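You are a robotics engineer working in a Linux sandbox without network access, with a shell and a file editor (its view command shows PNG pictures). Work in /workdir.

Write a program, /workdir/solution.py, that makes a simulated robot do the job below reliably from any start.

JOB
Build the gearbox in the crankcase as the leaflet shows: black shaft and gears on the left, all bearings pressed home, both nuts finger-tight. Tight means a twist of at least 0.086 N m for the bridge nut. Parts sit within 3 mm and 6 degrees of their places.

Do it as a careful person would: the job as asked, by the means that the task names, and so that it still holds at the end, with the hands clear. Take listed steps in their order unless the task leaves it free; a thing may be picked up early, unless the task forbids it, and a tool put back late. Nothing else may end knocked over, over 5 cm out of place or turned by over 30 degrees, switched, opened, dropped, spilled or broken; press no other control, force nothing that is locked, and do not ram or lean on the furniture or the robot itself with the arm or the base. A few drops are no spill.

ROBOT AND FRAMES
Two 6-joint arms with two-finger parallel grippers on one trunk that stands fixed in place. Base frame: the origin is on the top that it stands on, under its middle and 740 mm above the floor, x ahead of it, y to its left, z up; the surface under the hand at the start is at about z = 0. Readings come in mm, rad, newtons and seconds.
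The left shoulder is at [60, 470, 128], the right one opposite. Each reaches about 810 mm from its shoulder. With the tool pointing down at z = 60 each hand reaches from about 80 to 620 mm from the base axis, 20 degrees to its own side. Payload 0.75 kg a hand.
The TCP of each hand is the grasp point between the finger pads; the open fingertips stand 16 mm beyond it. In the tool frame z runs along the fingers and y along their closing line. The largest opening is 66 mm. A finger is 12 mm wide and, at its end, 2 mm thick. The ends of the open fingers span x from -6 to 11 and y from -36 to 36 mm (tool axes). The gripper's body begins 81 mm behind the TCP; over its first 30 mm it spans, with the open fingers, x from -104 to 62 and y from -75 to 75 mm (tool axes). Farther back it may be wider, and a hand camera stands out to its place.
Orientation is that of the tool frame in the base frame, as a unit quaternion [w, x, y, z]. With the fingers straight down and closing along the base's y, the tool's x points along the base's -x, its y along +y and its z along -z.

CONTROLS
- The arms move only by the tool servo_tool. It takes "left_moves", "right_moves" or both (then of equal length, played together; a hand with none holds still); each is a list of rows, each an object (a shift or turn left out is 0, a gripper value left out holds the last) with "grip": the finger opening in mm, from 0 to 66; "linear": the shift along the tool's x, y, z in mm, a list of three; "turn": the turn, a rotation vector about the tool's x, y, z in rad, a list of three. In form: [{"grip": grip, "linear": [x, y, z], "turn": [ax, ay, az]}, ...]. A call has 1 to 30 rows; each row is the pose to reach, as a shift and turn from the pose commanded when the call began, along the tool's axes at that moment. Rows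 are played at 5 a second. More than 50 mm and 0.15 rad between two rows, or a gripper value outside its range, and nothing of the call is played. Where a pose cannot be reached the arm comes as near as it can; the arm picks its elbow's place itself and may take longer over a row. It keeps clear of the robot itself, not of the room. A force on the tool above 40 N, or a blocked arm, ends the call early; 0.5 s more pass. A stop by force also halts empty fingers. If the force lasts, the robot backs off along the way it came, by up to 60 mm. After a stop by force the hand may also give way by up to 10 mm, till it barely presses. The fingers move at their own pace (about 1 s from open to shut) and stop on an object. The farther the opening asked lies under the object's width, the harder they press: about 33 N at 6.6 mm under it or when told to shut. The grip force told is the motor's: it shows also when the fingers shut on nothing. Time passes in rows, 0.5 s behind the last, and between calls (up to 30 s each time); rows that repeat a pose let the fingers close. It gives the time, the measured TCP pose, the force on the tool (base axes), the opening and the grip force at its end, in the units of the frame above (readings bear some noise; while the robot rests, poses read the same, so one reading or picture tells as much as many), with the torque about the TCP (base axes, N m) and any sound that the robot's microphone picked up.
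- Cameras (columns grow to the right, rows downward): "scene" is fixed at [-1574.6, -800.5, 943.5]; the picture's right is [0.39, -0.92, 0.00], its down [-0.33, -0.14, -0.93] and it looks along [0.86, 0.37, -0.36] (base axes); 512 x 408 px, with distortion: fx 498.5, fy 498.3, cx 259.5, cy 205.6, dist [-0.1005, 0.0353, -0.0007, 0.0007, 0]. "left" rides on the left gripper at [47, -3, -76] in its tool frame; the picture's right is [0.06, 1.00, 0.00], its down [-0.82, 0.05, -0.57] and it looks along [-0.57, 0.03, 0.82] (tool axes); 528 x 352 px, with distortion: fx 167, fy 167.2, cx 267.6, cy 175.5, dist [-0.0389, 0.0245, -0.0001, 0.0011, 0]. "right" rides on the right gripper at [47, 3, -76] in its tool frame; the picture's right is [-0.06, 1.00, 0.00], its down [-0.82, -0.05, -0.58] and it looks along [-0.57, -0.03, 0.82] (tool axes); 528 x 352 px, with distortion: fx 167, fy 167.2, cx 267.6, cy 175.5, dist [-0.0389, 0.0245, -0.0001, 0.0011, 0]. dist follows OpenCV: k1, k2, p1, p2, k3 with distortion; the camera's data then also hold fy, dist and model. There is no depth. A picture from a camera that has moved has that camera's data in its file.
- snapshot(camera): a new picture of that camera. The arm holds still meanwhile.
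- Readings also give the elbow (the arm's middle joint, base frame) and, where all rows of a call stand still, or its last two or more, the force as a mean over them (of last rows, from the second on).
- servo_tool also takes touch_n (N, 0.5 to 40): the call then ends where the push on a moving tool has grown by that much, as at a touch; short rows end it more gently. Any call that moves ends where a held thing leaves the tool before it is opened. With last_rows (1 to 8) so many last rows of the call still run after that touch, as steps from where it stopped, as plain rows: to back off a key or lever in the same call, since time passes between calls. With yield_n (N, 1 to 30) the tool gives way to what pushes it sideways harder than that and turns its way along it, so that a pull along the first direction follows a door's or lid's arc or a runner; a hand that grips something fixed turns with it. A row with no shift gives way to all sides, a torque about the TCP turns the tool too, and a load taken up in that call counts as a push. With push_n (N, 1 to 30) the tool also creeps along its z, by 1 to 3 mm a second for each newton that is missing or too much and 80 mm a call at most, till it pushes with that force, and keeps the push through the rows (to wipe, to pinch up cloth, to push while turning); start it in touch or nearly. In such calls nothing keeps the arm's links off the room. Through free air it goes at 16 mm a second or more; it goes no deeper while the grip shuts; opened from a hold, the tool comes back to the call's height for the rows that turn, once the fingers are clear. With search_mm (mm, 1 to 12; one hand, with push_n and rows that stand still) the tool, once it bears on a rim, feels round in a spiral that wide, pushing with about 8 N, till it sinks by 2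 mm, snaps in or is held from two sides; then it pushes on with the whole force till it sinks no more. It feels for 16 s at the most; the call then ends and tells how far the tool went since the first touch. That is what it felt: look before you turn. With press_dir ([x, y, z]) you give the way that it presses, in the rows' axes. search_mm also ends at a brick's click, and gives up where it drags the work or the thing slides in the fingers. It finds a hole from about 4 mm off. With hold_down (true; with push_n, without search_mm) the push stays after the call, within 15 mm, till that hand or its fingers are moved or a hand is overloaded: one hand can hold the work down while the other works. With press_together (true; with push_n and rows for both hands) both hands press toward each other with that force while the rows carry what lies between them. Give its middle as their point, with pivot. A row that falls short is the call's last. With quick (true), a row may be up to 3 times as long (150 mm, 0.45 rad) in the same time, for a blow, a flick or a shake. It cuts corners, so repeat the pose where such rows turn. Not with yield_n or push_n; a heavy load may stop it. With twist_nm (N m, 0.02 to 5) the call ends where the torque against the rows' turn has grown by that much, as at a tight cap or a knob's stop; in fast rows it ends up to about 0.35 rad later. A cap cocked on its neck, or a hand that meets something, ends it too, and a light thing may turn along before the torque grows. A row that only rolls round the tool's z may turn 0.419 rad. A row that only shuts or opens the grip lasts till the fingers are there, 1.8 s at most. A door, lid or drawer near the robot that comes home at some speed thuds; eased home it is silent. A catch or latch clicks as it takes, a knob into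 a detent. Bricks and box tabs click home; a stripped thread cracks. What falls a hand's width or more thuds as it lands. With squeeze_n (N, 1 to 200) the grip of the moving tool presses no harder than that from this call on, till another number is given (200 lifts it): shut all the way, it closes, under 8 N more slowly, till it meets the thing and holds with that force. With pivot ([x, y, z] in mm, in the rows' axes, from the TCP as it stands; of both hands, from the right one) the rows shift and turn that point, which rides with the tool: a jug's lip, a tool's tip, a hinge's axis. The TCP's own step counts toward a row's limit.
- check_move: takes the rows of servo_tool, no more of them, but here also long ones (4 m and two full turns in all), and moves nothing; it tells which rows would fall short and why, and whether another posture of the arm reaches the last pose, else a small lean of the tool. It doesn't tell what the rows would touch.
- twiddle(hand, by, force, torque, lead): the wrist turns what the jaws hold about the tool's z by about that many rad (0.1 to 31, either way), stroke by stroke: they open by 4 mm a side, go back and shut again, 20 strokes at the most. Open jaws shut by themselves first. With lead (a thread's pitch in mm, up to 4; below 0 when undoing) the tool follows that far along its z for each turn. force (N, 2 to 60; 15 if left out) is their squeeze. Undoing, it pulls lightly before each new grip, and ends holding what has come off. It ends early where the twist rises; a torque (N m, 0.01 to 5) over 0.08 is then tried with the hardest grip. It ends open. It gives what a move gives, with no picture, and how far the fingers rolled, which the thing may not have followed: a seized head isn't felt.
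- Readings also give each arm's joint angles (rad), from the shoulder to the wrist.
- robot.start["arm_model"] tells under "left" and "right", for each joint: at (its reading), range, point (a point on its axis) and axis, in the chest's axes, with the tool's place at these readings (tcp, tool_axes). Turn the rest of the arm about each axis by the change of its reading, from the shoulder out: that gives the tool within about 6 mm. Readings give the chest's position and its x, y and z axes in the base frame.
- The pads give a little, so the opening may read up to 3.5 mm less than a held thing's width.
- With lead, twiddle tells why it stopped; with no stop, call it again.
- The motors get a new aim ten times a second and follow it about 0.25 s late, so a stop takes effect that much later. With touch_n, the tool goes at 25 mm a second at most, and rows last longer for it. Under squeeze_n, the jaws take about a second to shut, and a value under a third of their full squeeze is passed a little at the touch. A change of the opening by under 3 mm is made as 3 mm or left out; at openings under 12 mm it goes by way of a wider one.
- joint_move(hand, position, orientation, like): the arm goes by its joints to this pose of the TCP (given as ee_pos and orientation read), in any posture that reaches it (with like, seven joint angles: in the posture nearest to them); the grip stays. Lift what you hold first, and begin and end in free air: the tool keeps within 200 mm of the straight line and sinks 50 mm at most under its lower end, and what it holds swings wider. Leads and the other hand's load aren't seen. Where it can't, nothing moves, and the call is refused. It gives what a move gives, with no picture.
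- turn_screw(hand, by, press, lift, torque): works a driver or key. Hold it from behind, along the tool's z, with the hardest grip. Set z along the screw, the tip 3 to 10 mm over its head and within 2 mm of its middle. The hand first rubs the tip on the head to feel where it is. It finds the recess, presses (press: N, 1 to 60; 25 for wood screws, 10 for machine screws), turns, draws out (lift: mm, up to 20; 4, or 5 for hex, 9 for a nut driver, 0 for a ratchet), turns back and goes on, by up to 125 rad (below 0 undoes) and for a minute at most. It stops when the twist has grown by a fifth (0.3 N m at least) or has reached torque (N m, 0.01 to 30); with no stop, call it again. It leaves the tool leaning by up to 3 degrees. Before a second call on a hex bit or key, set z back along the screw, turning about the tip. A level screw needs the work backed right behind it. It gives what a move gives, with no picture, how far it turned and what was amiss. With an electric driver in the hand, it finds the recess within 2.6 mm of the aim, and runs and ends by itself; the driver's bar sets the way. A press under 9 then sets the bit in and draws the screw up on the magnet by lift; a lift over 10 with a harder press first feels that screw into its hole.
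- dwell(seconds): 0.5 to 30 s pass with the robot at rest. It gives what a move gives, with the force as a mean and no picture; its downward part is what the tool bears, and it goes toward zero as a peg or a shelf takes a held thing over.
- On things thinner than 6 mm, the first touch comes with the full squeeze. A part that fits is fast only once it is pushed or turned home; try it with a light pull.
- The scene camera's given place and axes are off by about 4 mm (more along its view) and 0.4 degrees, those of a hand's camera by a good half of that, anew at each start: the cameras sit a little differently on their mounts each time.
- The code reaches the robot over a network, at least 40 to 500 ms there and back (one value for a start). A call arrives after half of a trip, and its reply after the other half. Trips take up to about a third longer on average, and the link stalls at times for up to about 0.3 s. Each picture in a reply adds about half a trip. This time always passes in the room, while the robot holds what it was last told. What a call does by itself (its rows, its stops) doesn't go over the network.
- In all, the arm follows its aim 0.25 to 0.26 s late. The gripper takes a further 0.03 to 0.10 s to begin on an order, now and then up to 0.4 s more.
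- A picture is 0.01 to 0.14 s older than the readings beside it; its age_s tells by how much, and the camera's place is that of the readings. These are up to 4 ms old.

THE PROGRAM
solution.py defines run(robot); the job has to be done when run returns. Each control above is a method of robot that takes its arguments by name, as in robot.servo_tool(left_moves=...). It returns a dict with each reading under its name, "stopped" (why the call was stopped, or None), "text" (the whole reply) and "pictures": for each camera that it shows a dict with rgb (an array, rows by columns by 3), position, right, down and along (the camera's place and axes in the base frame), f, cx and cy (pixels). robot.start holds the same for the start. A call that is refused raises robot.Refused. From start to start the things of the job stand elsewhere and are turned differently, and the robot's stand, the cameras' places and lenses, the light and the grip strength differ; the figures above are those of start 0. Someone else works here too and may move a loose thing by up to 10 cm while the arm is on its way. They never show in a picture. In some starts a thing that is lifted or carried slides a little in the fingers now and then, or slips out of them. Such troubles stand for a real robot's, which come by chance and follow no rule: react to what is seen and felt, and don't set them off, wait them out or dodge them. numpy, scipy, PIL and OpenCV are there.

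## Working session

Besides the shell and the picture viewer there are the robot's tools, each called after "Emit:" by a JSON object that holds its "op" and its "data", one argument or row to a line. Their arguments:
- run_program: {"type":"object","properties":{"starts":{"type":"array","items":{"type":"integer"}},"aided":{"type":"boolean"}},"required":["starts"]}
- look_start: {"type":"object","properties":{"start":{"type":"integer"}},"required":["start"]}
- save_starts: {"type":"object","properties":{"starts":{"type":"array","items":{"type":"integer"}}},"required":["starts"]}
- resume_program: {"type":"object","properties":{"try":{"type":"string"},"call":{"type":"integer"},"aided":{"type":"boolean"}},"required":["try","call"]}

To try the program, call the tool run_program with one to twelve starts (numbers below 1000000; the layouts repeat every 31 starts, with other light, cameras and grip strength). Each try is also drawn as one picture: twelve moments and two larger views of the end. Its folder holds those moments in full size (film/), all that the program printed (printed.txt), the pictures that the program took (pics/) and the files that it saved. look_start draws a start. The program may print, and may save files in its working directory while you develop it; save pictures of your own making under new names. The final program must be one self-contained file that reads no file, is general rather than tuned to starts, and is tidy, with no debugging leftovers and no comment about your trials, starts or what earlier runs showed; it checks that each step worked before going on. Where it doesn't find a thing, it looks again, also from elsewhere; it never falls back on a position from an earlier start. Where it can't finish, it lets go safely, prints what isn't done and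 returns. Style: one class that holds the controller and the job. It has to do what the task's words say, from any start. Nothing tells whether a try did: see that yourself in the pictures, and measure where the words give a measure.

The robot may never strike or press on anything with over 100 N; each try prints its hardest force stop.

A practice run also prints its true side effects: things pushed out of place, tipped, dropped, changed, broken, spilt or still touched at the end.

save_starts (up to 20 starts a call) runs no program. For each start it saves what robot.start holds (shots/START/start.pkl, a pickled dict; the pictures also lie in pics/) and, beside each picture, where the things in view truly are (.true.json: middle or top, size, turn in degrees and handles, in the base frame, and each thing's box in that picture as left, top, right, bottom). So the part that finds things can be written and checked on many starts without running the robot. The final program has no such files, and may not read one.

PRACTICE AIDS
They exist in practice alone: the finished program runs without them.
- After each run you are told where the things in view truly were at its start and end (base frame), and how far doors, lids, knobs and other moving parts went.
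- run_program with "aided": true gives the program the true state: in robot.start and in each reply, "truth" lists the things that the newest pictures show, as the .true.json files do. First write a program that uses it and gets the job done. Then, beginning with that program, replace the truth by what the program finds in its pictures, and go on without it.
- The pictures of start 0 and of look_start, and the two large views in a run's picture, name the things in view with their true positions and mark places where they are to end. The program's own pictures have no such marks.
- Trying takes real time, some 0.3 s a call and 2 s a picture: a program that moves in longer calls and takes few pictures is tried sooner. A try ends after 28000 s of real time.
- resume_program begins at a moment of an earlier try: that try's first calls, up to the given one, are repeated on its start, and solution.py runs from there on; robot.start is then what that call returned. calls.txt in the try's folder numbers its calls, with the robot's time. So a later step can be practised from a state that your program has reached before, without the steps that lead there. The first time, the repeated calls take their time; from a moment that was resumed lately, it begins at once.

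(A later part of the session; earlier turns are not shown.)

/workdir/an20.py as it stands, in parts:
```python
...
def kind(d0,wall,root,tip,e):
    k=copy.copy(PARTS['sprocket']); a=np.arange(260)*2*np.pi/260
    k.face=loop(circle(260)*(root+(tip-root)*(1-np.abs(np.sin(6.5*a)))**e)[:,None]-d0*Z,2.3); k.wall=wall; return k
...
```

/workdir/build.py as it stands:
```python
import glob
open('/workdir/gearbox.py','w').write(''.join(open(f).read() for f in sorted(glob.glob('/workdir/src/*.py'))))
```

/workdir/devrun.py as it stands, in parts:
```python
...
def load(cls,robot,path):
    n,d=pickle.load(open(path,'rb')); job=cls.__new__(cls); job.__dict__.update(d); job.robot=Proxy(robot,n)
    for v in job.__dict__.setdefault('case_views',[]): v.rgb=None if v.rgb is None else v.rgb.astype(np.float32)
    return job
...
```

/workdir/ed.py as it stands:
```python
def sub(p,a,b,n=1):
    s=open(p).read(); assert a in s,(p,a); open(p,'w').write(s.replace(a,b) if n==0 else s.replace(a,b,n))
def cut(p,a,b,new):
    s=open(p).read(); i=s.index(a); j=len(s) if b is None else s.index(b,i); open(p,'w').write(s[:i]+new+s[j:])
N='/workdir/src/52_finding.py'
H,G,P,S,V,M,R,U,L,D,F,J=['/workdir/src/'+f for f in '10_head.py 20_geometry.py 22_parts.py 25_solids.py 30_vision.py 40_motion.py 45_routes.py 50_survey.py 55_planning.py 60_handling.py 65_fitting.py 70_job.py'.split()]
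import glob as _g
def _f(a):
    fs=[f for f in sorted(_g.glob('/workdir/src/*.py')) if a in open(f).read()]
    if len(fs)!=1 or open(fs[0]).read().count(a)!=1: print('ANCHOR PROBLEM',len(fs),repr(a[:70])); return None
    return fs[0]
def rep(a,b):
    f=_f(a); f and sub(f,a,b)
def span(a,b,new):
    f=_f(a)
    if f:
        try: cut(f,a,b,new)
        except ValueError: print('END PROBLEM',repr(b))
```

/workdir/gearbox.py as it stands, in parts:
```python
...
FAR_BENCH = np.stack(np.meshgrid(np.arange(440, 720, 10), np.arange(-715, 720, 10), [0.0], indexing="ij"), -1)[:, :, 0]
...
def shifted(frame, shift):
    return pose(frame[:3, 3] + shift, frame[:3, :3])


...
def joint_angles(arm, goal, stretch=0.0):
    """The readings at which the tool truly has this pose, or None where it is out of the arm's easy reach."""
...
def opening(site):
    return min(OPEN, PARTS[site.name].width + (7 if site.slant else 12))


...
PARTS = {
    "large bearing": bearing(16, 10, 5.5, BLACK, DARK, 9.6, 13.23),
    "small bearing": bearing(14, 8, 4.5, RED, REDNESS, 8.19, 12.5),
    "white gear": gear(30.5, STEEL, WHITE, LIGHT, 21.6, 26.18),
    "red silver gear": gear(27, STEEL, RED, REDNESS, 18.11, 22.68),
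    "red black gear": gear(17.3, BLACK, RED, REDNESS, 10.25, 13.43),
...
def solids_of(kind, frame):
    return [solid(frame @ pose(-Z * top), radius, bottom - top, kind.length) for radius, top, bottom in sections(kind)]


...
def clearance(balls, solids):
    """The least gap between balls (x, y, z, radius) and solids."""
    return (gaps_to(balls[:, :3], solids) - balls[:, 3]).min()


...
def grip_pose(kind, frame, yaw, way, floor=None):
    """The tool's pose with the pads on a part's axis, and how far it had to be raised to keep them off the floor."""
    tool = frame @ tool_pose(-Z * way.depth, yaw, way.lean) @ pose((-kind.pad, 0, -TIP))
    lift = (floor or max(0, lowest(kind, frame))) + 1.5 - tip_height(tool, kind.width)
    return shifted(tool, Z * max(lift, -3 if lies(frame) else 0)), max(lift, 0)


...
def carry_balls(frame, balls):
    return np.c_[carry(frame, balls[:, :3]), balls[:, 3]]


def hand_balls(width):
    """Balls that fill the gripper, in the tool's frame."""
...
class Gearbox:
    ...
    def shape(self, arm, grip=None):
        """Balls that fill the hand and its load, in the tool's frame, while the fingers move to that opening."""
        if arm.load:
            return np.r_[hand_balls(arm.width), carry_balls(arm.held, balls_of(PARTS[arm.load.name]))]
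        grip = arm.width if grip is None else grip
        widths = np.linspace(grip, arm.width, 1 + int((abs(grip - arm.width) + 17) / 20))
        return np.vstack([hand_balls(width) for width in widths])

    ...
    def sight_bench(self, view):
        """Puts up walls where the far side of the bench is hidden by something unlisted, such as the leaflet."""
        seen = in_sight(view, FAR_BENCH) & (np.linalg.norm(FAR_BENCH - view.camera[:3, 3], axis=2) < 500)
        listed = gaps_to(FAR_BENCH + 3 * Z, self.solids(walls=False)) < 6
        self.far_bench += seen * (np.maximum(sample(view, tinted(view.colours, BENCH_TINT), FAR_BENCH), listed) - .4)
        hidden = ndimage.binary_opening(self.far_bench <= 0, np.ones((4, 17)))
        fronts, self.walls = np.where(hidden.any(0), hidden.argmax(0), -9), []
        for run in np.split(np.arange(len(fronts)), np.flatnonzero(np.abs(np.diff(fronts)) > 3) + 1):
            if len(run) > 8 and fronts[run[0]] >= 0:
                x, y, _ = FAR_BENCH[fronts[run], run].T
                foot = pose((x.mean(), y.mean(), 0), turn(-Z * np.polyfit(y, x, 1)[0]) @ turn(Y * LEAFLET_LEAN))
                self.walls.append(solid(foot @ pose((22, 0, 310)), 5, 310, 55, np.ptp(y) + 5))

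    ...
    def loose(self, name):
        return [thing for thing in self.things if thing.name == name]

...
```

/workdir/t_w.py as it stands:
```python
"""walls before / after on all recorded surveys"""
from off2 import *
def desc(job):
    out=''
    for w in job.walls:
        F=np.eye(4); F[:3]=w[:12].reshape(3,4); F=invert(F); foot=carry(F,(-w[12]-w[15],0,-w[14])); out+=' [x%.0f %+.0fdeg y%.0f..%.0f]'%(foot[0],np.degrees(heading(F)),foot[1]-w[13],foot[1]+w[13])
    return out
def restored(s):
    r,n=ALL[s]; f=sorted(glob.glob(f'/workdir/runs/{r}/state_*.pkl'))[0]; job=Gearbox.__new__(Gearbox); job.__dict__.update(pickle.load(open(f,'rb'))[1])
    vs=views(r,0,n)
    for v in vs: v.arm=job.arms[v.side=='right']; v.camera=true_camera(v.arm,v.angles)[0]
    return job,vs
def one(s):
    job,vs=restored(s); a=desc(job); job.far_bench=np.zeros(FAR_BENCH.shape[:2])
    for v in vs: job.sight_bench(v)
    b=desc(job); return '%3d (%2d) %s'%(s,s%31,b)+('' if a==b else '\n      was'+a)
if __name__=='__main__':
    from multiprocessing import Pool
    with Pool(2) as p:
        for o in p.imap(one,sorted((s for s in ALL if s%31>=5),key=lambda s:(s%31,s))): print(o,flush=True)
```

```bash
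cd /workdir; cat > t_w3.py <<'EOF'
from off2 import *
R=pickle.load(open('/tmp/far.pkl','rb'))
def walls(score):
    hidden=ndimage.binary_opening(score<=0,np.ones((4,17))); fronts=np.where(hidden.any(0),hidden.argmax(0),-9); out=[]
    for run in np.split(np.arange(len(fronts)),np.flatnonzero(np.abs(np.diff(fronts))>3)+1):
        if len(run)>8 and fronts[run[0]]>=0:
            x,y,_=FAR_BENCH[fronts[run],run].T; out.append((x.mean(),y.mean(),np.ptp(y),-np.polyfit(y,x,1)[0]))
    return out
def truth(t):
    a=np.radians(t['yaw']+90); c=np.array(t['centre'][:2]); n=np.array([np.cos(a),np.sin(a)]); s=np.array([-n[1],n[0]])
    return c-n*t['size'][1]/2,n,s
if __name__=='__main__':
  for thr in(.4,.3,.2,.15,.1):
    E=[]
    for s,T,S,B,listed,C in R:
        if not T: continue
        f,n,sd=truth(T[0]); W=walls((S*(np.maximum(B,listed)-thr)).sum(0))
        W=[w for w in W if abs((np.array(w[:2])-f)@sd)<210 and abs((np.array(w[:2])-f)@n)<60]
        if not W: E.append((s,f[0],99,99,99,0)); continue
        ends=[(np.array(w[:2])+k*np.array([-np.sin(w[3]),np.cos(w[3])])*w[2]/2-f)@sd for w in W for k in(1,-1)]
        E.append((s,f[0],max(ends)-210,-210-min(ends),min((np.array(w[:2])-f)@n for w in W),len(W)))
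    E=np.array(E); near=E[E[:,1]<520]; ok=near[near[:,5]>0]
    print(thr,len(near),'none',near[near[:,5]==0][:,0],'over left',np.percentile(ok[:,2],[0,10,50,90,100]).round(),'right',np.percentile(ok[:,3],[0,10,50,90,100]).round(),'front',np.percentile(ok[:,4],[0,10,50,90,100]).round(),'multi',(ok[:,5]>1).sum())
    print('    ',E[np.isin(E[:,0],(20,26))].round().tolist())
  print(sorted({(int(s)%31,int(x/10)*10) for s,x in E[:,:2]}))
EOF
python3 t_w3.py
```

```text
0.4 51 none [] over left [-12.  -8.   1.   7.  19.] right [-14. -10.   2.  14.  21.] front [ 1.  1.  8. 15. 17.] multi 0
     [[20.0, 459.0, 19.0, 0.0, 12.0, 1.0], [26.0, 468.0, 9.0, -9.0, 5.0, 1.0]]
0.3 51 none [] over left [-17. -11.  -3.   4.   7.] right [-17. -12.  -2.   7.  21.] front [ 1.  2.  8. 15. 17.] multi 0
     [[20.0, 459.0, -1.0, -10.0, 11.0, 1.0], [26.0, 468.0, -1.0, -9.0, 6.0, 1.0]]
0.2 51 none [] over left [-17. -12.  -6.   4.   7.] right [-17. -12.  -3.   5.  11.] front [ 1.  2.  9. 15. 17.] multi 0
     [[20.0, 459.0, -1.0, -10.0, 11.0, 1.0], [26.0, 468.0, -1.0, -9.0, 6.0, 1.0]]
0.15 51 none [] over left [-17. -12.  -6.   2.   7.] right [-17. -12.  -3.   4.   6.] front [ 1.  2.  9. 15. 17.] multi 0
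     [[20.0, 459.0, -1.0, -10.0, 11.0, 1.0], [26.0, 468.0, -1.0, -9.0, 6.0, 1.0]]
0.1 51 none [] over left [-16. -12.  -7.   2.   6.] right [-17. -12.  -4.   1.   4.] front [ 1.  5.  9. 15. 21.] multi 0
     [[20.0, 459.0, -1.0, -10.0, 21.0, 1.0], [26.0, 468.0, -1.0, -9.0, 6.0, 1.0]]
[(0, 510), (1, 500), (2, 460), (3, 490), (4, 500), (5, 500), (6, 500), (7, 530), (8, 500), (9, 510), (10, 480), (11, 460), (12, 440), (13, 460), (14, 510), (15, 450), (17, 480), (18, 470), (19, 460), (20, 450), (22, 500), (23, 440), (26, 460)]
```

```bash
cd /workdir; cat > e2.py <<'EOF'
from ed import *
rep("FAR_BENCH), listed) - .4)","FAR_BENCH), listed) - .25)")
EOF
python3 e2.py; python3 build.py; cat runs/062_start20/log.txt | cut -c1-220 | head -70; cat runs/062_start26/log.txt | cut -c1-220 | sed -n 1,70p
```

```text
89 t=217 EXPLORED cpu 73 case [278.4 -48.3   0. ] missing []
     blue black gear [149.   23.9   6. ] tilt 0 yaw -0
     large bearing [319.9 128.5   5. ] tilt 0 yaw -0
     yellow silver gear [ 140.  -122.3    6. ] tilt 0 yaw -0
     red silver gear [ 330.3 -247.     6. ] tilt 0 yaw -0
     red black gear [205.2 103.1   6. ] tilt 0 yaw 0
     large bearing [197.3 202.9   5. ] tilt 0 yaw 0
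     yellow black gear [171.7 310.5   6. ] tilt 0 yaw 0
     small bearing [125.4 213.    3.6] tilt 1 yaw 0
     small bearing [252.7 255.3   4. ] tilt 0 yaw -0
     blue silver gear [ 131.2 -322.4    6. ] tilt 0 yaw -0
     white gear [  39.6 -186.4    6.5] tilt 1 yaw -0
     board [407.9 199.3   8. ] tilt 0 yaw 86
     bridge [ 411.1 -160.7    5. ] tilt 0 yaw 99
     sprocket [ 415.6 -491.7    6. ] tilt 0 yaw -9
     main shaft [498.2 231.7  11. ] tilt 97 yaw -1
     output shaft [405.7 164.7  56. ] tilt 0 yaw -0
     spacer [348.5 320.3   4. ] tilt 0 yaw -0
     spacer [199.3 387.    4. ] tilt 0 yaw 0
     nut [ 457.9 -374.8    5. ] tilt 0 yaw 0
     nut [ 267.6 -402.2    5. ] tilt 0 yaw 0
89 STATE ('clear_fallen', 'output shaft', -21) t=217
89 t=217 BEGIN clear_fallen output shaft -21
89 t=217 OK clear_fallen output shaft -21 cpu 0 
89 STATE ('clear_fallen', 'main shaft', 21) t=217
89 t=217 BEGIN clear_fallen main shaft 21
102 t=279   strays 89 main shaft [498.2 231.7  11. ] 18 cpu 13 1.21  [497.9 230.9  11.4] tilt 98 yaw -2 ; 0.88  [479.4 231.9  38.7] tilt 12 yaw 4 ; 0.74  [500.5 230.9  21. ] tilt 64 yaw 178 TRUE [([498.0, 227.0, 11.0], 9
109 t=309   sink to -1.3 of -8.0 [0.1 0.7 7. ] [1.8 0.4]
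111 t=314 FAILURE the fingers could not get round the main shaft [([498.0, 227.0, 11.0], 97, -96.0)]
111 t=314 BEGIN clear_fallen main shaft 21
111 t=314 OK clear_fallen main shaft 21 cpu 0 
111 t=314   scan main shaft 1
113 t=319   look_at [498.2 231.7   0. ] left
115 t=327   look_at [498.2 231.7   0. ] left
118 t=338   look_at [498.2 231.7   0. ] left
118 t=338   scan main shaft 27
120 t=348   look_at [320.   0.   0.] left
122 t=355   look_at [320.   0.   0.] left
125 t=368   look_at [ 320. -170.    0.] right
127 t=379   look_at [ 320. -170.    0.] right
130 t=392   look_at [490.   0.   0.] left
132 t=402   look_at [490.   0.   0.] left
134 t=412   look_at [150.   0.   0.] left
136 t=422   look_at [150.   0.   0.] left
Traceback (most recent call last):
  File "solution.py", line 2244, in go
    try: job.run()
         ~~~~~~~^^
  File "solution.py", line 2129, in run
    if self.attempt(self.explore) and self.attempt(self.lay_out, steps):
                                      ~~~~~~~~~~~~^^^^^^^^^^^^^^^^^^^^^
  File "solution.py", line 2201, in attempt
    if action.__name__ not in('fit','clear_fallen'): return Gearbox.attempt(s,action,*a)
                                                            ~~~~~~~~~~~~~~~^^^^^^^^^^^^^
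  File "solution.py", line 2105, in attempt
    action(*arguments)
    ~~~~~~^^^^^^^^^^^^
  File "solution.py", line 2199, in lay_out
    else: Gearbox.lay_out(s,steps)
          ~~~~~~~~~~~~~~~^^^^^^^^^
  File "solution.py", line 2121, in lay_out
    self.search(name)
    ~~~~~~~~~~~^^^^^^
  File "solution.py", line 1610, in search
    self.scan(name, bench(170), (.8, -.8))
    ~~~~~~~~~^^^^^^^^^^^^^^^^^^^^^^^^^^^^^
  File "solution.py", line 2218, in scan
    Gearbox.scan(s,name,points,swings)
    ~~~~~~~~~~~~^^^^^^^^^^^^^^^^^^^^^^
  File "solution.py", line 1559, in scan
89 t=229 EXPLORED cpu 70 case [276.1 -48.5   0. ] missing []
     large bearing [322.5 127.6   5. ] tilt 0 yaw 0
     red black gear [211.2 224.2   6. ] tilt 0 yaw 0
     large bearing [308.4 201.8   5. ] tilt 0 yaw -0
     blue black gear [128.6 121.9   6. ] tilt 0 yaw -0
     yellow black gear [137.2 308.3   6. ] tilt 0 yaw 0
     small bearing [220.8 301.2   4. ] tilt 0 yaw 0
     small bearing [314.4 269.5   4. ] tilt 0 yaw -0
     red silver gear [ 300.3 -200.9    6. ] tilt 0 yaw 0
     white gear [ 200.2 -298.1    6. ] tilt 0 yaw -0
     yellow silver gear [ 179.2 -194.2    6. ] tilt 0 yaw 0
     blue silver gear [  74.  -273.2    6. ] tilt 0 yaw -0
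     board [403.9 172.4   8. ] tilt 0 yaw 91
     bridge [ 452.9 -402.5    5. ] tilt 0 yaw 135
     sprocket [150.4  18.8   6. ] tilt 0 yaw -4
     main shaft [495.2 207.8  11.3] tilt 98 yaw -24
     output shaft [404.4 137.9  56. ] tilt 0 yaw 0
     spacer [513.2 356.9   4. ] tilt 0 yaw -0
     spacer [525.6 240.2   4. ] tilt 0 yaw 0
     nut [ 259.4 -386.3    5. ] tilt 0 yaw -0
     nut [ 345.9 -296.3    5. ] tilt 0 yaw -0
89 STATE ('clear_fallen', 'output shaft', -21) t=229
89 t=229 BEGIN clear_fallen output shaft -21
89 t=229 OK clear_fallen output shaft -21 cpu 0 
89 STATE ('clear_fallen', 'main shaft', 21) t=229
89 t=229 BEGIN clear_fallen main shaft 21
89 t=229 take left main shaft [495.2 207.8  11.3] tilt 98 yaw -24 grip yaw 0.00 lean 2.50
92 t=268 FAILURE the main shaft is not where it was [([498.0, 204.0, 12.0], 97, 63.0)]
92 t=268 BEGIN clear_fallen main shaft 21
92 t=268 OK clear_fallen main shaft 21 cpu 0 
92 t=268   scan main shaft 1
94 t=272   look_at [495.2 207.8   0. ] left
96 t=280   look_at [495.2 207.8   0. ] left
99 t=293   look_at [495.2 207.8   0. ] left
99 t=293   scan main shaft 27
101 t=304   look_at [320.   0.   0.] left
103 t=312   look_at [320.   0.   0.] left
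106 t=326   look_at [ 320. -170.    0.] right
108 t=337   look_at [ 320. -170.    0.] right
111 t=350   look_at [490.   0.   0.] left
113 t=360   look_at [490.   0.   0.] left
115 t=370   look_at [150.   0.   0.] left
117 t=382   look_at [150.   0.   0.] left
120 t=397   look_at [ 490. -170.    0.] right
122 t=406   look_at [ 490. -170.    0.] right
124 t=417   look_at [ 150. -170.    0.] right
126 t=428   look_at [ 150. -170.    0.] right
Traceback (most recent call last):
  File "solution.py", line 2244, in go
    try: job.run()
         ~~~~~~~^^
  File "solution.py", line 2129, in run
    if self.attempt(self.explore) and self.attempt(self.lay_out, steps):
                                      ~~~~~~~~~~~~^^^^^^^^^^^^^^^^^^^^^
  File "solution.py", line 2201, in attempt
    if action.__name__ not in('fit','clear_fallen'): return Gearbox.attempt(s,action,*a)
                                                            ~~~~~~~~~~~~~~~^^^^^^^^^^^^^
  File "solution.py", line 2105, in attempt
    action(*arguments)
    ~~~~~~^^^^^^^^^^^^
  File "solution.py", line 2199, in lay_out
    else: Gearbox.lay_out(s,steps)
          ~~~~~~~~~~~~~~~^^^^^^^^^
  File "solution.py", line 2121, in lay_out
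    self.search(name)
    ~~~~~~~~~~~^^^^^^
  File "solution.py", line 1610, in search
    self.scan(name, bench(170), (.8, -.8))
    ~~~~~~~~~^^^^^^^^^^^^^^^^^^^^^^^^^^^^^
  File "solution.py", line 2218, in scan
```

```bash
cd /workdir; cat > t_l3.py <<'EOF'
from t_w import *
import time
for s in (20,26):
    job,vs=restored(s); job.far_bench=np.zeros(FAR_BENCH.shape[:2])
    for v in vs: job.sight_bench(v)
    print(s,desc(job)); th=job.loose('main shaft')[0]; kind=PARTS['main shaft']
    for gone in (0,1):
        if gone: job.things=[t for t in job.things if t.name!='output shaft']
        solids=job.solids(th); hand=hand_balls(opening(th)); arm=job.arms[0]
        print(' output shaft gone',gone)
        for depth in (28,38,48):
          for yaw in (0,.3,-.3,np.pi,np.pi+.3,np.pi-.3):
            row=[]
            for lean in (.85,1.0,1.15,1.3,1.45,1.6,1.75,1.9,2.05,2.2,2.35,2.5):
                way=Record(arm=arm,lean=lean if abs(yaw)<1 else -lean,depth=depth)
                goal,lift=grip_pose(kind,th.frame,yaw,way)
                gap=clearance(np.vstack([carry_balls(shifted(goal,Z*up),hand) for up in (0,15,30)]),solids)
                own=clearance(carry_balls(goal,hand_balls(kind.width+1)),np.array(solids_of(kind,th.frame)))
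                ok=all(joint_angles(arm,shifted(goal,Z*u)) is not None for u in(0,35))
                row.append('%5.0f%s%s'%(gap,'!' if own<0 else ' ',' ' if ok else 'x'))
            print('  d%d yaw %5.2f'%(depth,yaw),''.join(row))
EOF
python3 t_l3.py
```

```text
20  [x604 +3deg y-718..-473] [x460 -0deg y-218..198]
 output shaft gone 0
  d28 yaw  0.00   -13 x  -17 x  -24 x  -24 x  -24    -24    -24    -23    -11    -10    -10     -6  
  d28 yaw  0.30   -19 x  -24 x  -46 x  -49 x  -49 x  -49    -32!   -32!   -32    -30    -14    -12  
  d28 yaw -0.30    -6 x  -20 x  -19 x  -20    -17!   -16    -15!   -14!    -4      6      5      4  
  d28 yaw  3.14   -21 x  -24 x  -24 x  -24 x  -24    -24    -20    -11    -10    -10     -9    -13  
  d28 yaw  3.44   -32 x  -32 x  -49 x  -49 x  -49 x  -46    -25!   -19!   -19    -15    -13    -19  
  d28 yaw  2.84   -21 x  -19 x  -20 x  -18 x  -16!x  -16 x  -13!x   -2!x    7      6      5      3  
  d38 yaw  0.00   -13 x  -24 x  -24 x  -24 x  -24    -24    -24    -14    -10     -9     -4     -7! 
  d38 yaw  0.30   -18 x  -33 x  -49!x  -49!x  -49 x  -42    -32!   -32!   -32!   -21!   -12    -13! 
  d38 yaw -0.30   -16 x  -22 x  -22!x  -19!   -17!   -16    -15!    -8!     5!     8!     7      6! 
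  d38 yaw  3.14   -24 x  -24 x  -24 x  -24 x  -24    -24    -11    -10    -10     -6    -11!   -18! 
  d38 yaw  3.44   -32 x  -39 x  -49!x  -49!x  -49 x  -36    -18!   -19!   -19!   -12!   -17!   -25! 
  d38 yaw  2.84   -20 x  -22 x  -19!x  -17!x  -16!x  -15 x   -5!x    8!x    9!     8!     7!     1! 
  d48 yaw  0.00   -22 x  -24 x  -24 x  -24 x  -24    -24    -20    -10     -8!    -3!    -5!   -14! 
  d48 yaw  0.30   -22 x  -43!x  -49!x  -49!x  -49 x  -32    -32!   -32!   -32!   -12!    -9!   -20! 
  d48 yaw -0.30   -24 x  -21!x  -22!x  -19!   -17!   -15    -12!     1!    10!    10!     9!     7! 
  d48 yaw  3.14   -24 x  -24 x  -24 x  -24 x  -24    -16    -11    -10!    -5!    -9!   -15!   -15! 
  d48 yaw  3.44   -32 x  -48!x  -49!x  -49!x  -49 x  -27    -18!   -19!   -12!   -13!   -21!   -19! 
  d48 yaw  2.84   -23 x  -22!x  -19!x  -17!x  -16!x  -10 x    4!x   10!x   10!    10!     6!     1! 
 output shaft gone 1
  d28 yaw  0.00   -13 x  -17 x  -24 x  -24 x  -24    -24    -24    -23    -11    -10    -10     -6  
  d28 yaw  0.30   -19 x  -24 x  -46 x  -49 x  -49 x  -49    -32!   -32!   -32    -30    -14    -12  
  d28 yaw -0.30    -6 x  -20 x  -19 x  -20    -17!   -16    -15!   -14!    -4      6      5      4  
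  d28 yaw  3.14   -21 x  -24 x  -24 x  -24 x  -24    -24    -20    -11    -10    -10     -9     -4  
  d28 yaw  3.44   -32 x  -32 x  -49 x  -49 x  -49 x  -46    -25!   -19!   -19    -15    -13    -12  
  d28 yaw  2.84   -21 x  -19 x  -20 x  -18 x  -16!x  -16 x  -13!x   -2!x    7      6      5      4  
  d38 yaw  0.00   -13 x  -24 x  -24 x  -24 x  -24    -24    -24    -14    -10     -9     -4     -3! 
  d38 yaw  0.30   -18 x  -33 x  -49!x  -49!x  -49 x  -42    -32!   -32!   -32!   -21!   -12    -10! 
  d38 yaw -0.30   -16 x  -22 x  -22!x  -19!   -17!   -16    -15!    -8!     5!     8!     7      6! 
  d38 yaw  3.14   -24 x  -24 x  -24 x  -24 x  -24    -24    -11    -10    -10     -6     -4!    -2! 
  d38 yaw  3.44   -32 x  -39 x  -49!x  -49!x  -49 x  -36    -18!   -19!   -19!   -12!   -12!    -9! 
  d38 yaw  2.84   -20 x  -22 x  -19!x  -17!x  -16!x  -15 x   -5!x    8!x    9!     8!     7!     6! 
  d48 yaw  0.00   -22 x  -24 x  -24 x  -24 x  -24    -24    -20    -10     -8!    -3!    -0!     2! 
  d48 yaw  0.30   -22 x  -43!x  -49!x  -49!x  -49 x  -32    -32!   -32!   -32!   -12!    -6!    -5! 
  d48 yaw -0.30   -24 x  -21!x  -22!x  -19!   -17!   -15    -12!     1!    10!    10!     9!     9! 
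  d48 yaw  3.14   -24 x  -24 x  -24 x  -24 x  -24    -16    -11    -10!    -5!    -2!     1!     2! 
  d48 yaw  3.44   -32 x  -48!x  -49!x  -49!x  -49 x  -27    -18!   -19!   -12!    -9!    -5!    -4! 
  d48 yaw  2.84   -23 x  -22!x  -19!x  -17!x  -16!x  -10 x    4!x   10!x   10!    10!     9!     8! 
26  [x603 +4deg y-718..-473] [x465 +2deg y-248..167]
 output shaft gone 0
  d28 yaw  0.00   -24 x  -31 x  -49 x  -49 x  -41 x  -32    -32    -28    -17     -7      4      7  
  d28 yaw  0.30   -25 x  -46 x  -49 x  -49 x  -49 x  -35    -32!   -32!   -32!   -12     -6     -7  
  d28 yaw -0.30   -24 x  -24 x  -24 x  -24 x  -24!x  -24    -21!    -9!     6!     9      9     10  
  d28 yaw  3.14   -25 x  -36 x  -49 x  -49 x  -38 x  -21 x  -13 x   -9 x   -5 x    1      6      9  
  d28 yaw  3.44   -32 x  -49 x  -49 x  -49 x  -49 x  -30 x  -20!   -20!   -19!    -7     -6     -1  
  d28 yaw  2.84   -24 x  -24 x  -24 x  -24 x  -24!x  -19 x   -5!x    8!x    8!x    9 x    9 x   10 x
  d38 yaw  0.00   -24 x  -40 x  -49 x  -49 x  -36 x  -28    -32    -23    -13     -1      9     13! 
  d38 yaw  0.30   -33 x  -49 x  -49!x  -49!x  -47 x  -32    -32!   -32!   -25!    -7!    -6     -6! 
  d38 yaw -0.30   -24 x  -24 x  -24!x  -24!x  -24!x  -24    -15!     1!    10!    11!    12     13! 
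  d38 yaw  3.14   -26 x  -45 x  -49 x  -47 x  -34 x  -15 x   -8 x   -4 x    2 x    7     11!     9! 
  d38 yaw  3.44   -39 x  -49 x  -49!x  -49!x  -41 x  -21    -20!   -20!   -10!    -6!    -5!     4! 
  d38 yaw  2.84   -24 x  -24 x  -24!x  -24!x  -22!x  -11 x    4!x   10!x   10!x   11!x   12!x   10!x
  d48 yaw  0.00   -29 x  -49 x  -49 x  -45 x  -32    -29    -28    -19     -9!     7!    16!    17! 
  d48 yaw  0.30   -42!x  -49!x  -49!x  -49!x  -38 x  -32    -32!   -32!   -17!    -5!    -8!    -1! 
  d48 yaw -0.30   -24!x  -24!x  -24!x  -24!x  -24!   -20     -5!    11!    15!    17!    17!    18! 
  d48 yaw  3.14   -34 x  -49 x  -49 x  -43 x  -27 x   -9 x   -4 x    3!x   10!x   14!    17!     5! 
  d48 yaw  3.44   -47!x  -49!x  -49!x  -49!x  -32 x  -20    -20!   -17!    -6!    -6!     1!     3! 
  d48 yaw  2.84   -24!x  -24!x  -24!x  -24!x  -17!x   -1 x   13!x   15!x   16!x   17!x   18!x    6!x
 output shaft gone 1
  d28 yaw  0.00   -24 x  -31 x  -49 x  -49 x  -41 x  -32    -32    -28    -17     -7      4      7  
  d28 yaw  0.30   -25 x  -46 x  -49 x  -49 x  -49 x  -35    -32!   -32!   -32!   -12     -5     -1  
  d28 yaw -0.30   -24 x  -24 x  -24 x  -24 x  -24!x  -24    -21!    -9!     6!     9      9     10  
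  d28 yaw  3.14   -25 x  -36 x  -49 x  -49 x  -38 x  -21 x  -13 x   -9 x   -5 x    1      6      9  
  d28 yaw  3.44   -32 x  -49 x  -49 x  -49 x  -49 x  -30 x  -20!   -20!   -19!    -7     -3      2  
  d28 yaw  2.84   -24 x  -24 x  -24 x  -24 x  -24!x  -19 x   -5!x    8!x    8!x    9 x    9 x   10 x
  d38 yaw  0.00   -24 x  -40 x  -49 x  -49 x  -36 x  -28    -32    -23    -13     -1      9     13! 
  d38 yaw  0.30   -33 x  -49 x  -49!x  -49!x  -47 x  -32    -32!   -32!   -25!    -4!     2      7! 
  d38 yaw -0.30   -24 x  -24 x  -24!x  -24!x  -24!x  -24    -15!     1!    10!    11!    12     13! 
  d38 yaw  3.14   -26 x  -45 x  -49 x  -47 x  -34 x  -15 x   -8 x   -4 x    2 x    7     11!     9! 
  d38 yaw  3.44   -39 x  -49 x  -49!x  -49!x  -41 x  -21    -20!   -20!   -10!    -1!     4!     4! 
  d38 yaw  2.84   -24 x  -24 x  -24!x  -24!x  -22!x  -11 x    4!x   10!x   10!x   11!x   12!x   10!x
  d48 yaw  0.00   -29 x  -49 x  -49 x  -45 x  -32    -29    -28    -19     -9!     7!    16!    17! 
  d48 yaw  0.30   -42!x  -49!x  -49!x  -49!x  -38 x  -32    -32!   -32!   -17!     5!     9!     7! 
  d48 yaw -0.30   -24!x  -24!x  -24!x  -24!x  -24!   -20     -5!    11!    15!    17!    17!    18! 
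  d48 yaw  3.14   -34 x  -49 x  -49 x  -43 x  -27 x   -9 x   -4 x    3!x   10!x   14!    17!     5! 
  d48 yaw  3.44   -47!x  -49!x  -49!x  -49!x  -32 x  -20    -20!   -17!    -0!     8!    11!     3! 
  d48 yaw  2.84   -24!x  -24!x  -24!x  -24!x  -17!x   -1 x   13!x   15!x   16!x   17!x   18!x    6!x
```

```bash
cd /workdir; sed -n 1,300p src/30_vision.py
```

```text
def camera_of(picture):
    return pose(picture["position"], square([picture["right"], picture["down"], picture["along"]]))


def distort(lens, points):
    k1, k2, p1, p2, k3 = lens.distortion
    x, y = points[..., 0], points[..., 1]
    r = x * x + y * y
    gain = 1 + r * (k1 + r * (k2 + r * k3))
    return np.stack([x * gain + 2 * p1 * x * y + p2 * (r + 2 * x * x),
                     y * gain + p1 * (r + 2 * y * y) + 2 * p2 * x * y], -1)


def project(view, points):
    local = carry(invert(view.camera), points)
    flat = np.clip(local[..., :2] / np.maximum(local[..., 2:], 1e-3), -2.5, 2.5)
    return distort(view.lens, flat) * view.lens.focal + view.lens.centre


def sample(view, image, points, outside=0.0):
    pixels = project(view, points).astype(np.float32)
    return cv2.remap(image, pixels[..., 0], pixels[..., 1], cv2.INTER_CUBIC, borderValue=(outside,) * 3)


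def in_sight(view, points):
    """Whether these points fall in the picture and clear of the fingers."""
    pixels = np.rint(project(view, points)).astype(int)
    rows, columns = view.clear.shape
    return view.clear[pixels[..., 1].clip(0, rows - 1), pixels[..., 0].clip(0, columns - 1)]


def unscreened(view, points):
    """Whether none of the gearbox's parts stands between these points and the camera."""
    sights = points[:, None] + unit(view.camera[:3, 3] - points)[:, None] * np.arange(4, 110, 5)[:, None]
    centres = sights.mean(0)
    near = gaps_from(centres, view.screens).min(1) < np.linalg.norm(sights - centres, axis=2).max()
    return (gaps_from(sights, view.screens[near]) > 0).all((0, 2))


def rays_to(view, points):
    return unit(carry(invert(view.camera), points))


def on_plane(camera, rays, frame):
    """Where the camera's rays meet the frame's xy plane, in that frame."""
    local = invert(frame) @ camera
    rays = rays @ local[:3, :3].T
    return local[:3, 3] - rays * (local[2, 3] / rays[..., 2:])


def radii(half, step):
    return np.linalg.norm(grid((0, 0, 0), half, step), axis=2)


def correlate(image, kernel):
    return cv2.filter2D(image, -1, kernel.astype(np.float32), borderType=cv2.BORDER_CONSTANT)


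def summit(before, here, after):
    """How far from the middle one of three values the parabola through them peaks."""
    return (after - before) / np.maximum(4 * here - 2 * before - 2 * after, 1e-6)


def peaks(score, points, floor, apart):
    """The score's local maxima over the floor, best first, as (score, point) to a fraction of a cell."""
    found = []
    is_peak = (score == ndimage.maximum_filter(score, apart)) & (score > floor)
    for i, j in np.argwhere(is_peak[1:-1, 1:-1]) + 1:
        point = points[i, j].copy()
        for di, dj in ((1, 0), (0, 1)):
            step = points[i + di, j + dj] - points[i, j]
            point += step * summit(score[i - di, j - dj], score[i, j], score[i + di, j + dj])
        found.append((float(score[i, j]), point))
    return sorted(found, key=lambda entry: -entry[0])


def channel(view, axis):
    return view.rgb @ np.float32(axis)


def log_colours(rgb):
    logs = np.log(rgb + 20)
    return np.dstack([logs.mean(2), logs[..., 0] - logs[..., 1], logs[..., 2] - logs[..., 1]])


def against_bench(rgb):
    """The picture's colours less those of the green bench around each pixel."""
    colours = log_colours(rgb)
    smooth = cv2.GaussianBlur(colours, (0, 0), 1.5)
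    green = (smooth[..., 0] > 4.1) & (smooth[..., 1:].sum(2) < -.15) & (smooth[..., 1:] < (.05, 0)).all(2)
    typical = np.median(colours[green], 0) if green.sum() > 300 else np.float32([4.9, -.14, -.15])
    bench = (np.abs(smooth - typical) < (.5, .06, .06)).all(2).astype(np.float32)[..., None]
    weight = cv2.GaussianBlur(bench, (0, 0), 20)[..., None]
    return colours - (cv2.GaussianBlur(colours * bench, (0, 0), 20) + .02 * typical) / (weight + .02)


def likeness(colours, pattern, window):
    """At each cell: the cosine between the colours under the window and the pattern, and their ratio."""
    colours, pattern = colours * COLOUR_WEIGHT, pattern * COLOUR_WEIGHT * window[..., None]
    common = sum(correlate(np.ascontiguousarray(colours[..., k]), pattern[..., k]) for k in range(3))
    power = np.maximum(correlate((colours ** 2).sum(2), window), 1e-3)
    own = (pattern ** 2).sum()
    return common / np.sqrt(power * own), common / own


def tinted(colours, tint):
    return np.float32(np.any([((colours > low) & (colours < high)).all(2) for low, high in tint], 0))


def seen_from_above(view, points):
    return in_sight(view, points) & (unit(points - view.camera[:3, 3])[..., 2] < -.6)


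def rings_in(view, names, centre, half, step=1.4):
    """The ringed parts that lie flat within a square, as (name, score, frame)."""
    points = grid(np.add(centre, 9 * Z), half + 36, step)
    colours, usable = sample(view, view.colours, points), seen_from_above(view, points)
    found = []
    for name in names:
        kind = PARTS[name]
        distance = radii(kind.radius + 2, step)
        pattern = np.full(distance.shape + (3,), SHADE, np.float32)
        for radius, colour in kind.bands[::-1]:
            pattern[distance < radius] = colour
        window = distance < kind.radius + 2
        score, strength = likeness(colours, cv2.GaussianBlur(pattern, (0, 0), 1.1 / step), window)
        whole = correlate(usable.astype(np.float32), window / window.sum()) > .9
        for value, point in peaks(score * whole * (strength > .5), points, .76, 9):
            top = pose(np.add(centre, Z * kind.height))
            point = carry(top, on_plane(view.camera, rays_to(view, point), top))
            found.append((name, value, resting(kind, np.r_[point[:2], centre[2]])))
    kept = []
    for name, value, frame in sorted(found, key=lambda entry: -entry[1] - .002 * PARTS[entry[0]].radius):
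        if all(np.linalg.norm(frame[:2, 3] - other[:2, 3]) > .8 * (PARTS[name].radius + PARTS[rival].radius)
               for rival, _, other in kept):
            kept.append((name, value, frame))
    return kept


def merit(view, points):
    """How well a view shows these points."""
    sight = points - view.camera[:3, 3]
    distance = np.linalg.norm(sight, axis=-1)
    return in_sight(view, points) * np.maximum(-sight[..., 2] / distance - .5, 0) * (250 / distance) ** 2


def fuse(views, tint, points):
    """The share of the views in which these points have that tint; NaN where fewer than two show them."""
    total, weight, count = np.zeros((3,) + points.shape[:-1], np.float32)
    for view in views:
        near = np.ix_(*map(np.unique, np.nonzero(np.abs(points - view.camera[:3, 3]).max(2) < 380)))
        if points[near].size:
            worth = merit(view, points[near])
            total[near] += worth * sample(view, tinted(view.colours, tint), points[near])
            weight[near] += worth
            count[near] += worth > 0
    return np.where(count > 1, total / (weight + 1e-9), np.nan)


def cross_section(kind, frame, points):
    """The points' distances from a part; under zero within it."""
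    if not kind.length:
        return gaps_to(points, solids_of(kind, frame))
    sides = ConvexHull(carry(frame, kind.face[:, :3])[:, :2]).equations
    return (points[..., :2] @ sides[:, :2].T + sides[:, 2]).max(-1)


def shapes_in(views, kind, tilt, points):
    """Where on a grid a part that rests at that tilt fills a patch of its tint, as (score, frame)."""
    yaws = np.arange(0, 3.1 if kind.length else 6.2 if tilt else .1, np.pi / 24)
    stances = [resting(kind, 0 * Z, yaw, tilt) for yaw in yaws]
    rise, size = 2 * middle(kind, stances[0])[2], np.hypot(kind.length / 2 + kind.radius, kind.height / 2) + 8
    levels = np.linspace(0, rise, 1 + 2 * max(1, int(rise / 14)))[1::2]
    tint = STEEL_TINT if kind.glossy and tilt else kind.tint
    slices, found = np.array([fuse(views, tint, points + Z * level) for level in levels]), []
    surely, maybe = np.nan_to_num(slices), np.nan_to_num(slices, nan=1)
    for stance in stances:
        cuts = cross_section(kind, stance, np.array([grid(Z * level, size, MAP_STEP) for level in levels]))
        inside, around = (cuts < 0) & (radii(size, MAP_STEP) >= (0 if tilt else kind.bore)), (cuts > 2.5) & (cuts < 7)
        score = sum(map(correlate, surely, inside / inside.sum())) - sum(map(correlate, maybe, around / around.sum()))
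        if score.max() > .4:
            found += [(value, shifted(stance, point)) for value, point in peaks(score, points, .4, 13)]
    return found


def brightening(pairs, points):
    """How much brighter these points are in the later view of each pair than in the earlier one, from -1 to 1."""
    total, weight = np.zeros((2,) + points.shape[:-1], np.float32)
    for before, after in pairs:
        old, new = (np.log(sample(view, channel(view, LIGHT), points).clip(0) + 20) for view in (before, after))
        worth = merit(after, points) * in_sight(before, points)
        total += worth * np.clip((new - old - np.median((new - old)[worth > 0])) / .2, -1, 1)
        weight += worth
    return total / (weight + 1e-6)


def streaks_in(image, kind, points):
    """Where on a grid a shaft lies that shows as a gleam between its shadows, as (score, point, yaw)."""
    found = []
    for yaw in np.arange(72) * np.pi / 36:
        stance = resting(kind, 0 * Z, yaw, np.pi / 2)
        cuts = cross_section(kind, stance, grid(middle(kind, stance), kind.height / 2 + 10, MAP_STEP))
        inside, around = cuts < -2, (cuts > 0) & (cuts < 5)
        score = correlate(image, inside / inside.sum() - around / around.sum())
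        found += [(value, point, yaw) for value, point in peaks(score, points, .3, 13)]
    return sorted(found, key=lambda entry: -entry[0])


def distinct(kind, shapes):
    """The shapes, best first, without those that are much like a better one."""
    kept = []
    for score, frame in sorted(shapes, key=lambda shape: -shape[0]):
        if all(np.linalg.norm(middle(kind, frame) - middle(kind, other)) > 10 + kind.height / 4
               or frame[:3, 2] @ other[:3, 2] < .5 for other in kept):
            kept.append(frame)
            yield score, frame


def edges(view, image, points, normals, span):
    """For each point: how far along its normal the image rises most steeply, and how steeply."""
    steps = np.arange(-span, span + .1, .25)
    values = sample(view, image, points[:, None] + normals[:, None] * steps[:, None])
    slopes = ndimage.gaussian_filter1d(values, 1.3, axis=1, order=1, mode="nearest") * 4
    rows, best = np.arange(len(points)), slopes[:, 1:-1].argmax(1) + 1
    before, here, after = slopes[rows, best - 1], slopes[rows, best], slopes[rows, best + 1]
    offsets = steps[best] + .25 * summit(before, here, after)
    sound = (here >= before) & (here >= after) & in_sight(view, points)
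    return np.where(sound, offsets, 0), np.where(sound, here, 0)


def ring_rays(view, ring, frame, span=1.75, count=32):
    """Rays to the middle line of a coloured ring that lies about in the frame's xy plane."""
    axis, inner, outer = ring
    image, spokes = channel(view, axis), circle(count) @ frame[:3, :3].T
    inside, rise = edges(view, image, frame[:3, 3] + spokes * inner, spokes, span)
    outside, fall = edges(view, image, frame[:3, 3] + spokes * outer, -spokes, span)
    contrast = np.minimum(rise, fall)
    good = (contrast > max(3, .35 * np.percentile(contrast, 80))) & (np.abs(inside + outside) < 1.5)
    middle = (inner + inside + outer - outside) / 2
    return rays_to(view, frame[:3, 3] + spokes * middle[:, None])[good]


def robust(errors, scale):
    return 1 / np.sqrt(1 + (errors / scale) ** 2)


def plane_slopes(camera, points, normals, up=Z):
    """How points seen on a plane move along their normals when the camera shifts and turns."""
    sight = points - camera[:3, 3]
    along = normals - up * ((normals * sight).sum(1) / (sight @ up))[:, None]
    return np.c_[along, np.cross(sight, along)]


def fit_ring(view, ring, frame, restraint, spans=(2.5, 1.5, 1.5)):
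    """The pose of a ring near the frame, and the share of it that shows there."""
    radius, start, change = (ring[1] + ring[2]) / 2, frame, np.zeros(6)
    for span in spans:
        rays = ring_rays(view, ring, frame, span)
        if len(rays) < 12:
            return frame, 0.0
        for _ in range(4):
            seen = on_plane(view.camera, rays, frame)
            errors = np.linalg.norm(seen, axis=1) - radius
            along = plane_slopes(invert(frame) @ view.camera, seen, unit(seen))[:, :3]
            weights = robust(errors, .4) / .2
            slopes = np.r_[np.c_[along, np.cross(seen, along)] * weights[:, None], restraint]
            change += np.linalg.lstsq(slopes, np.r_[errors * weights, -restraint @ change], rcond=None)[0]
            frame = start @ pose(change[:3], turn(change[3:]))
    return frame, (np.abs(errors) < .45).sum() / 26


def meets(kind, eye, points):
    """Whether the lines of sight from the eye through these points meet a turned part (all in its frame)."""
    rays, hit = points - eye, np.zeros(points.shape[:-1], bool)
    nearest = -(rays[..., :2] @ eye[:2]) / (rays[..., :2] ** 2).sum(-1)
    for radius, top, bottom in sections(kind):
        ends = np.sort([(-depth - eye[2]) / (rays[..., 2] + 1e-9) for depth in (top, bottom)], 0)
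        hit |= np.linalg.norm(eye[:2] + rays[..., :2] * np.clip(nearest, *ends)[..., None], axis=-1) < radius
    return hit


def turned_outline(kind, eye):
    """Points on a turned part's outline as the eye sees it, and their outward normals (all in its frame)."""
    marks, bearing = [], np.arctan2(eye[1], eye[0])
    for radius, top, bottom in sections(kind):
        opened = np.arccos(min(1, radius / np.hypot(*eye[:2])))
        for side in (turn(Z * (bearing + opened))[:, 0], turn(Z * (bearing - opened))[:, 0]):
            marks += [np.r_[side * radius - Z * depth, side] for depth in np.arange(top + 1.5, bottom - 1, 2.5)]
        spokes = circle(int(3 * radius))
        for depth, way in ((top, Z), (bottom, -Z)):
            rim = spokes * radius - Z * depth
            across = unit(np.cross(np.cross(Z, spokes), rim - eye))
            marks += list(np.c_[rim, across * np.sign((across * (spokes + way)).sum(1))[:, None]])
    marks = np.array(marks)
    near, far = (meets(kind, eye, marks[:, :3] + beside * marks[:, 3:]) for beside in (.3, 2))
    return marks[~near & ~far]


def bore_outline(kind, eye):
    """The same for what shows through its bore."""
```

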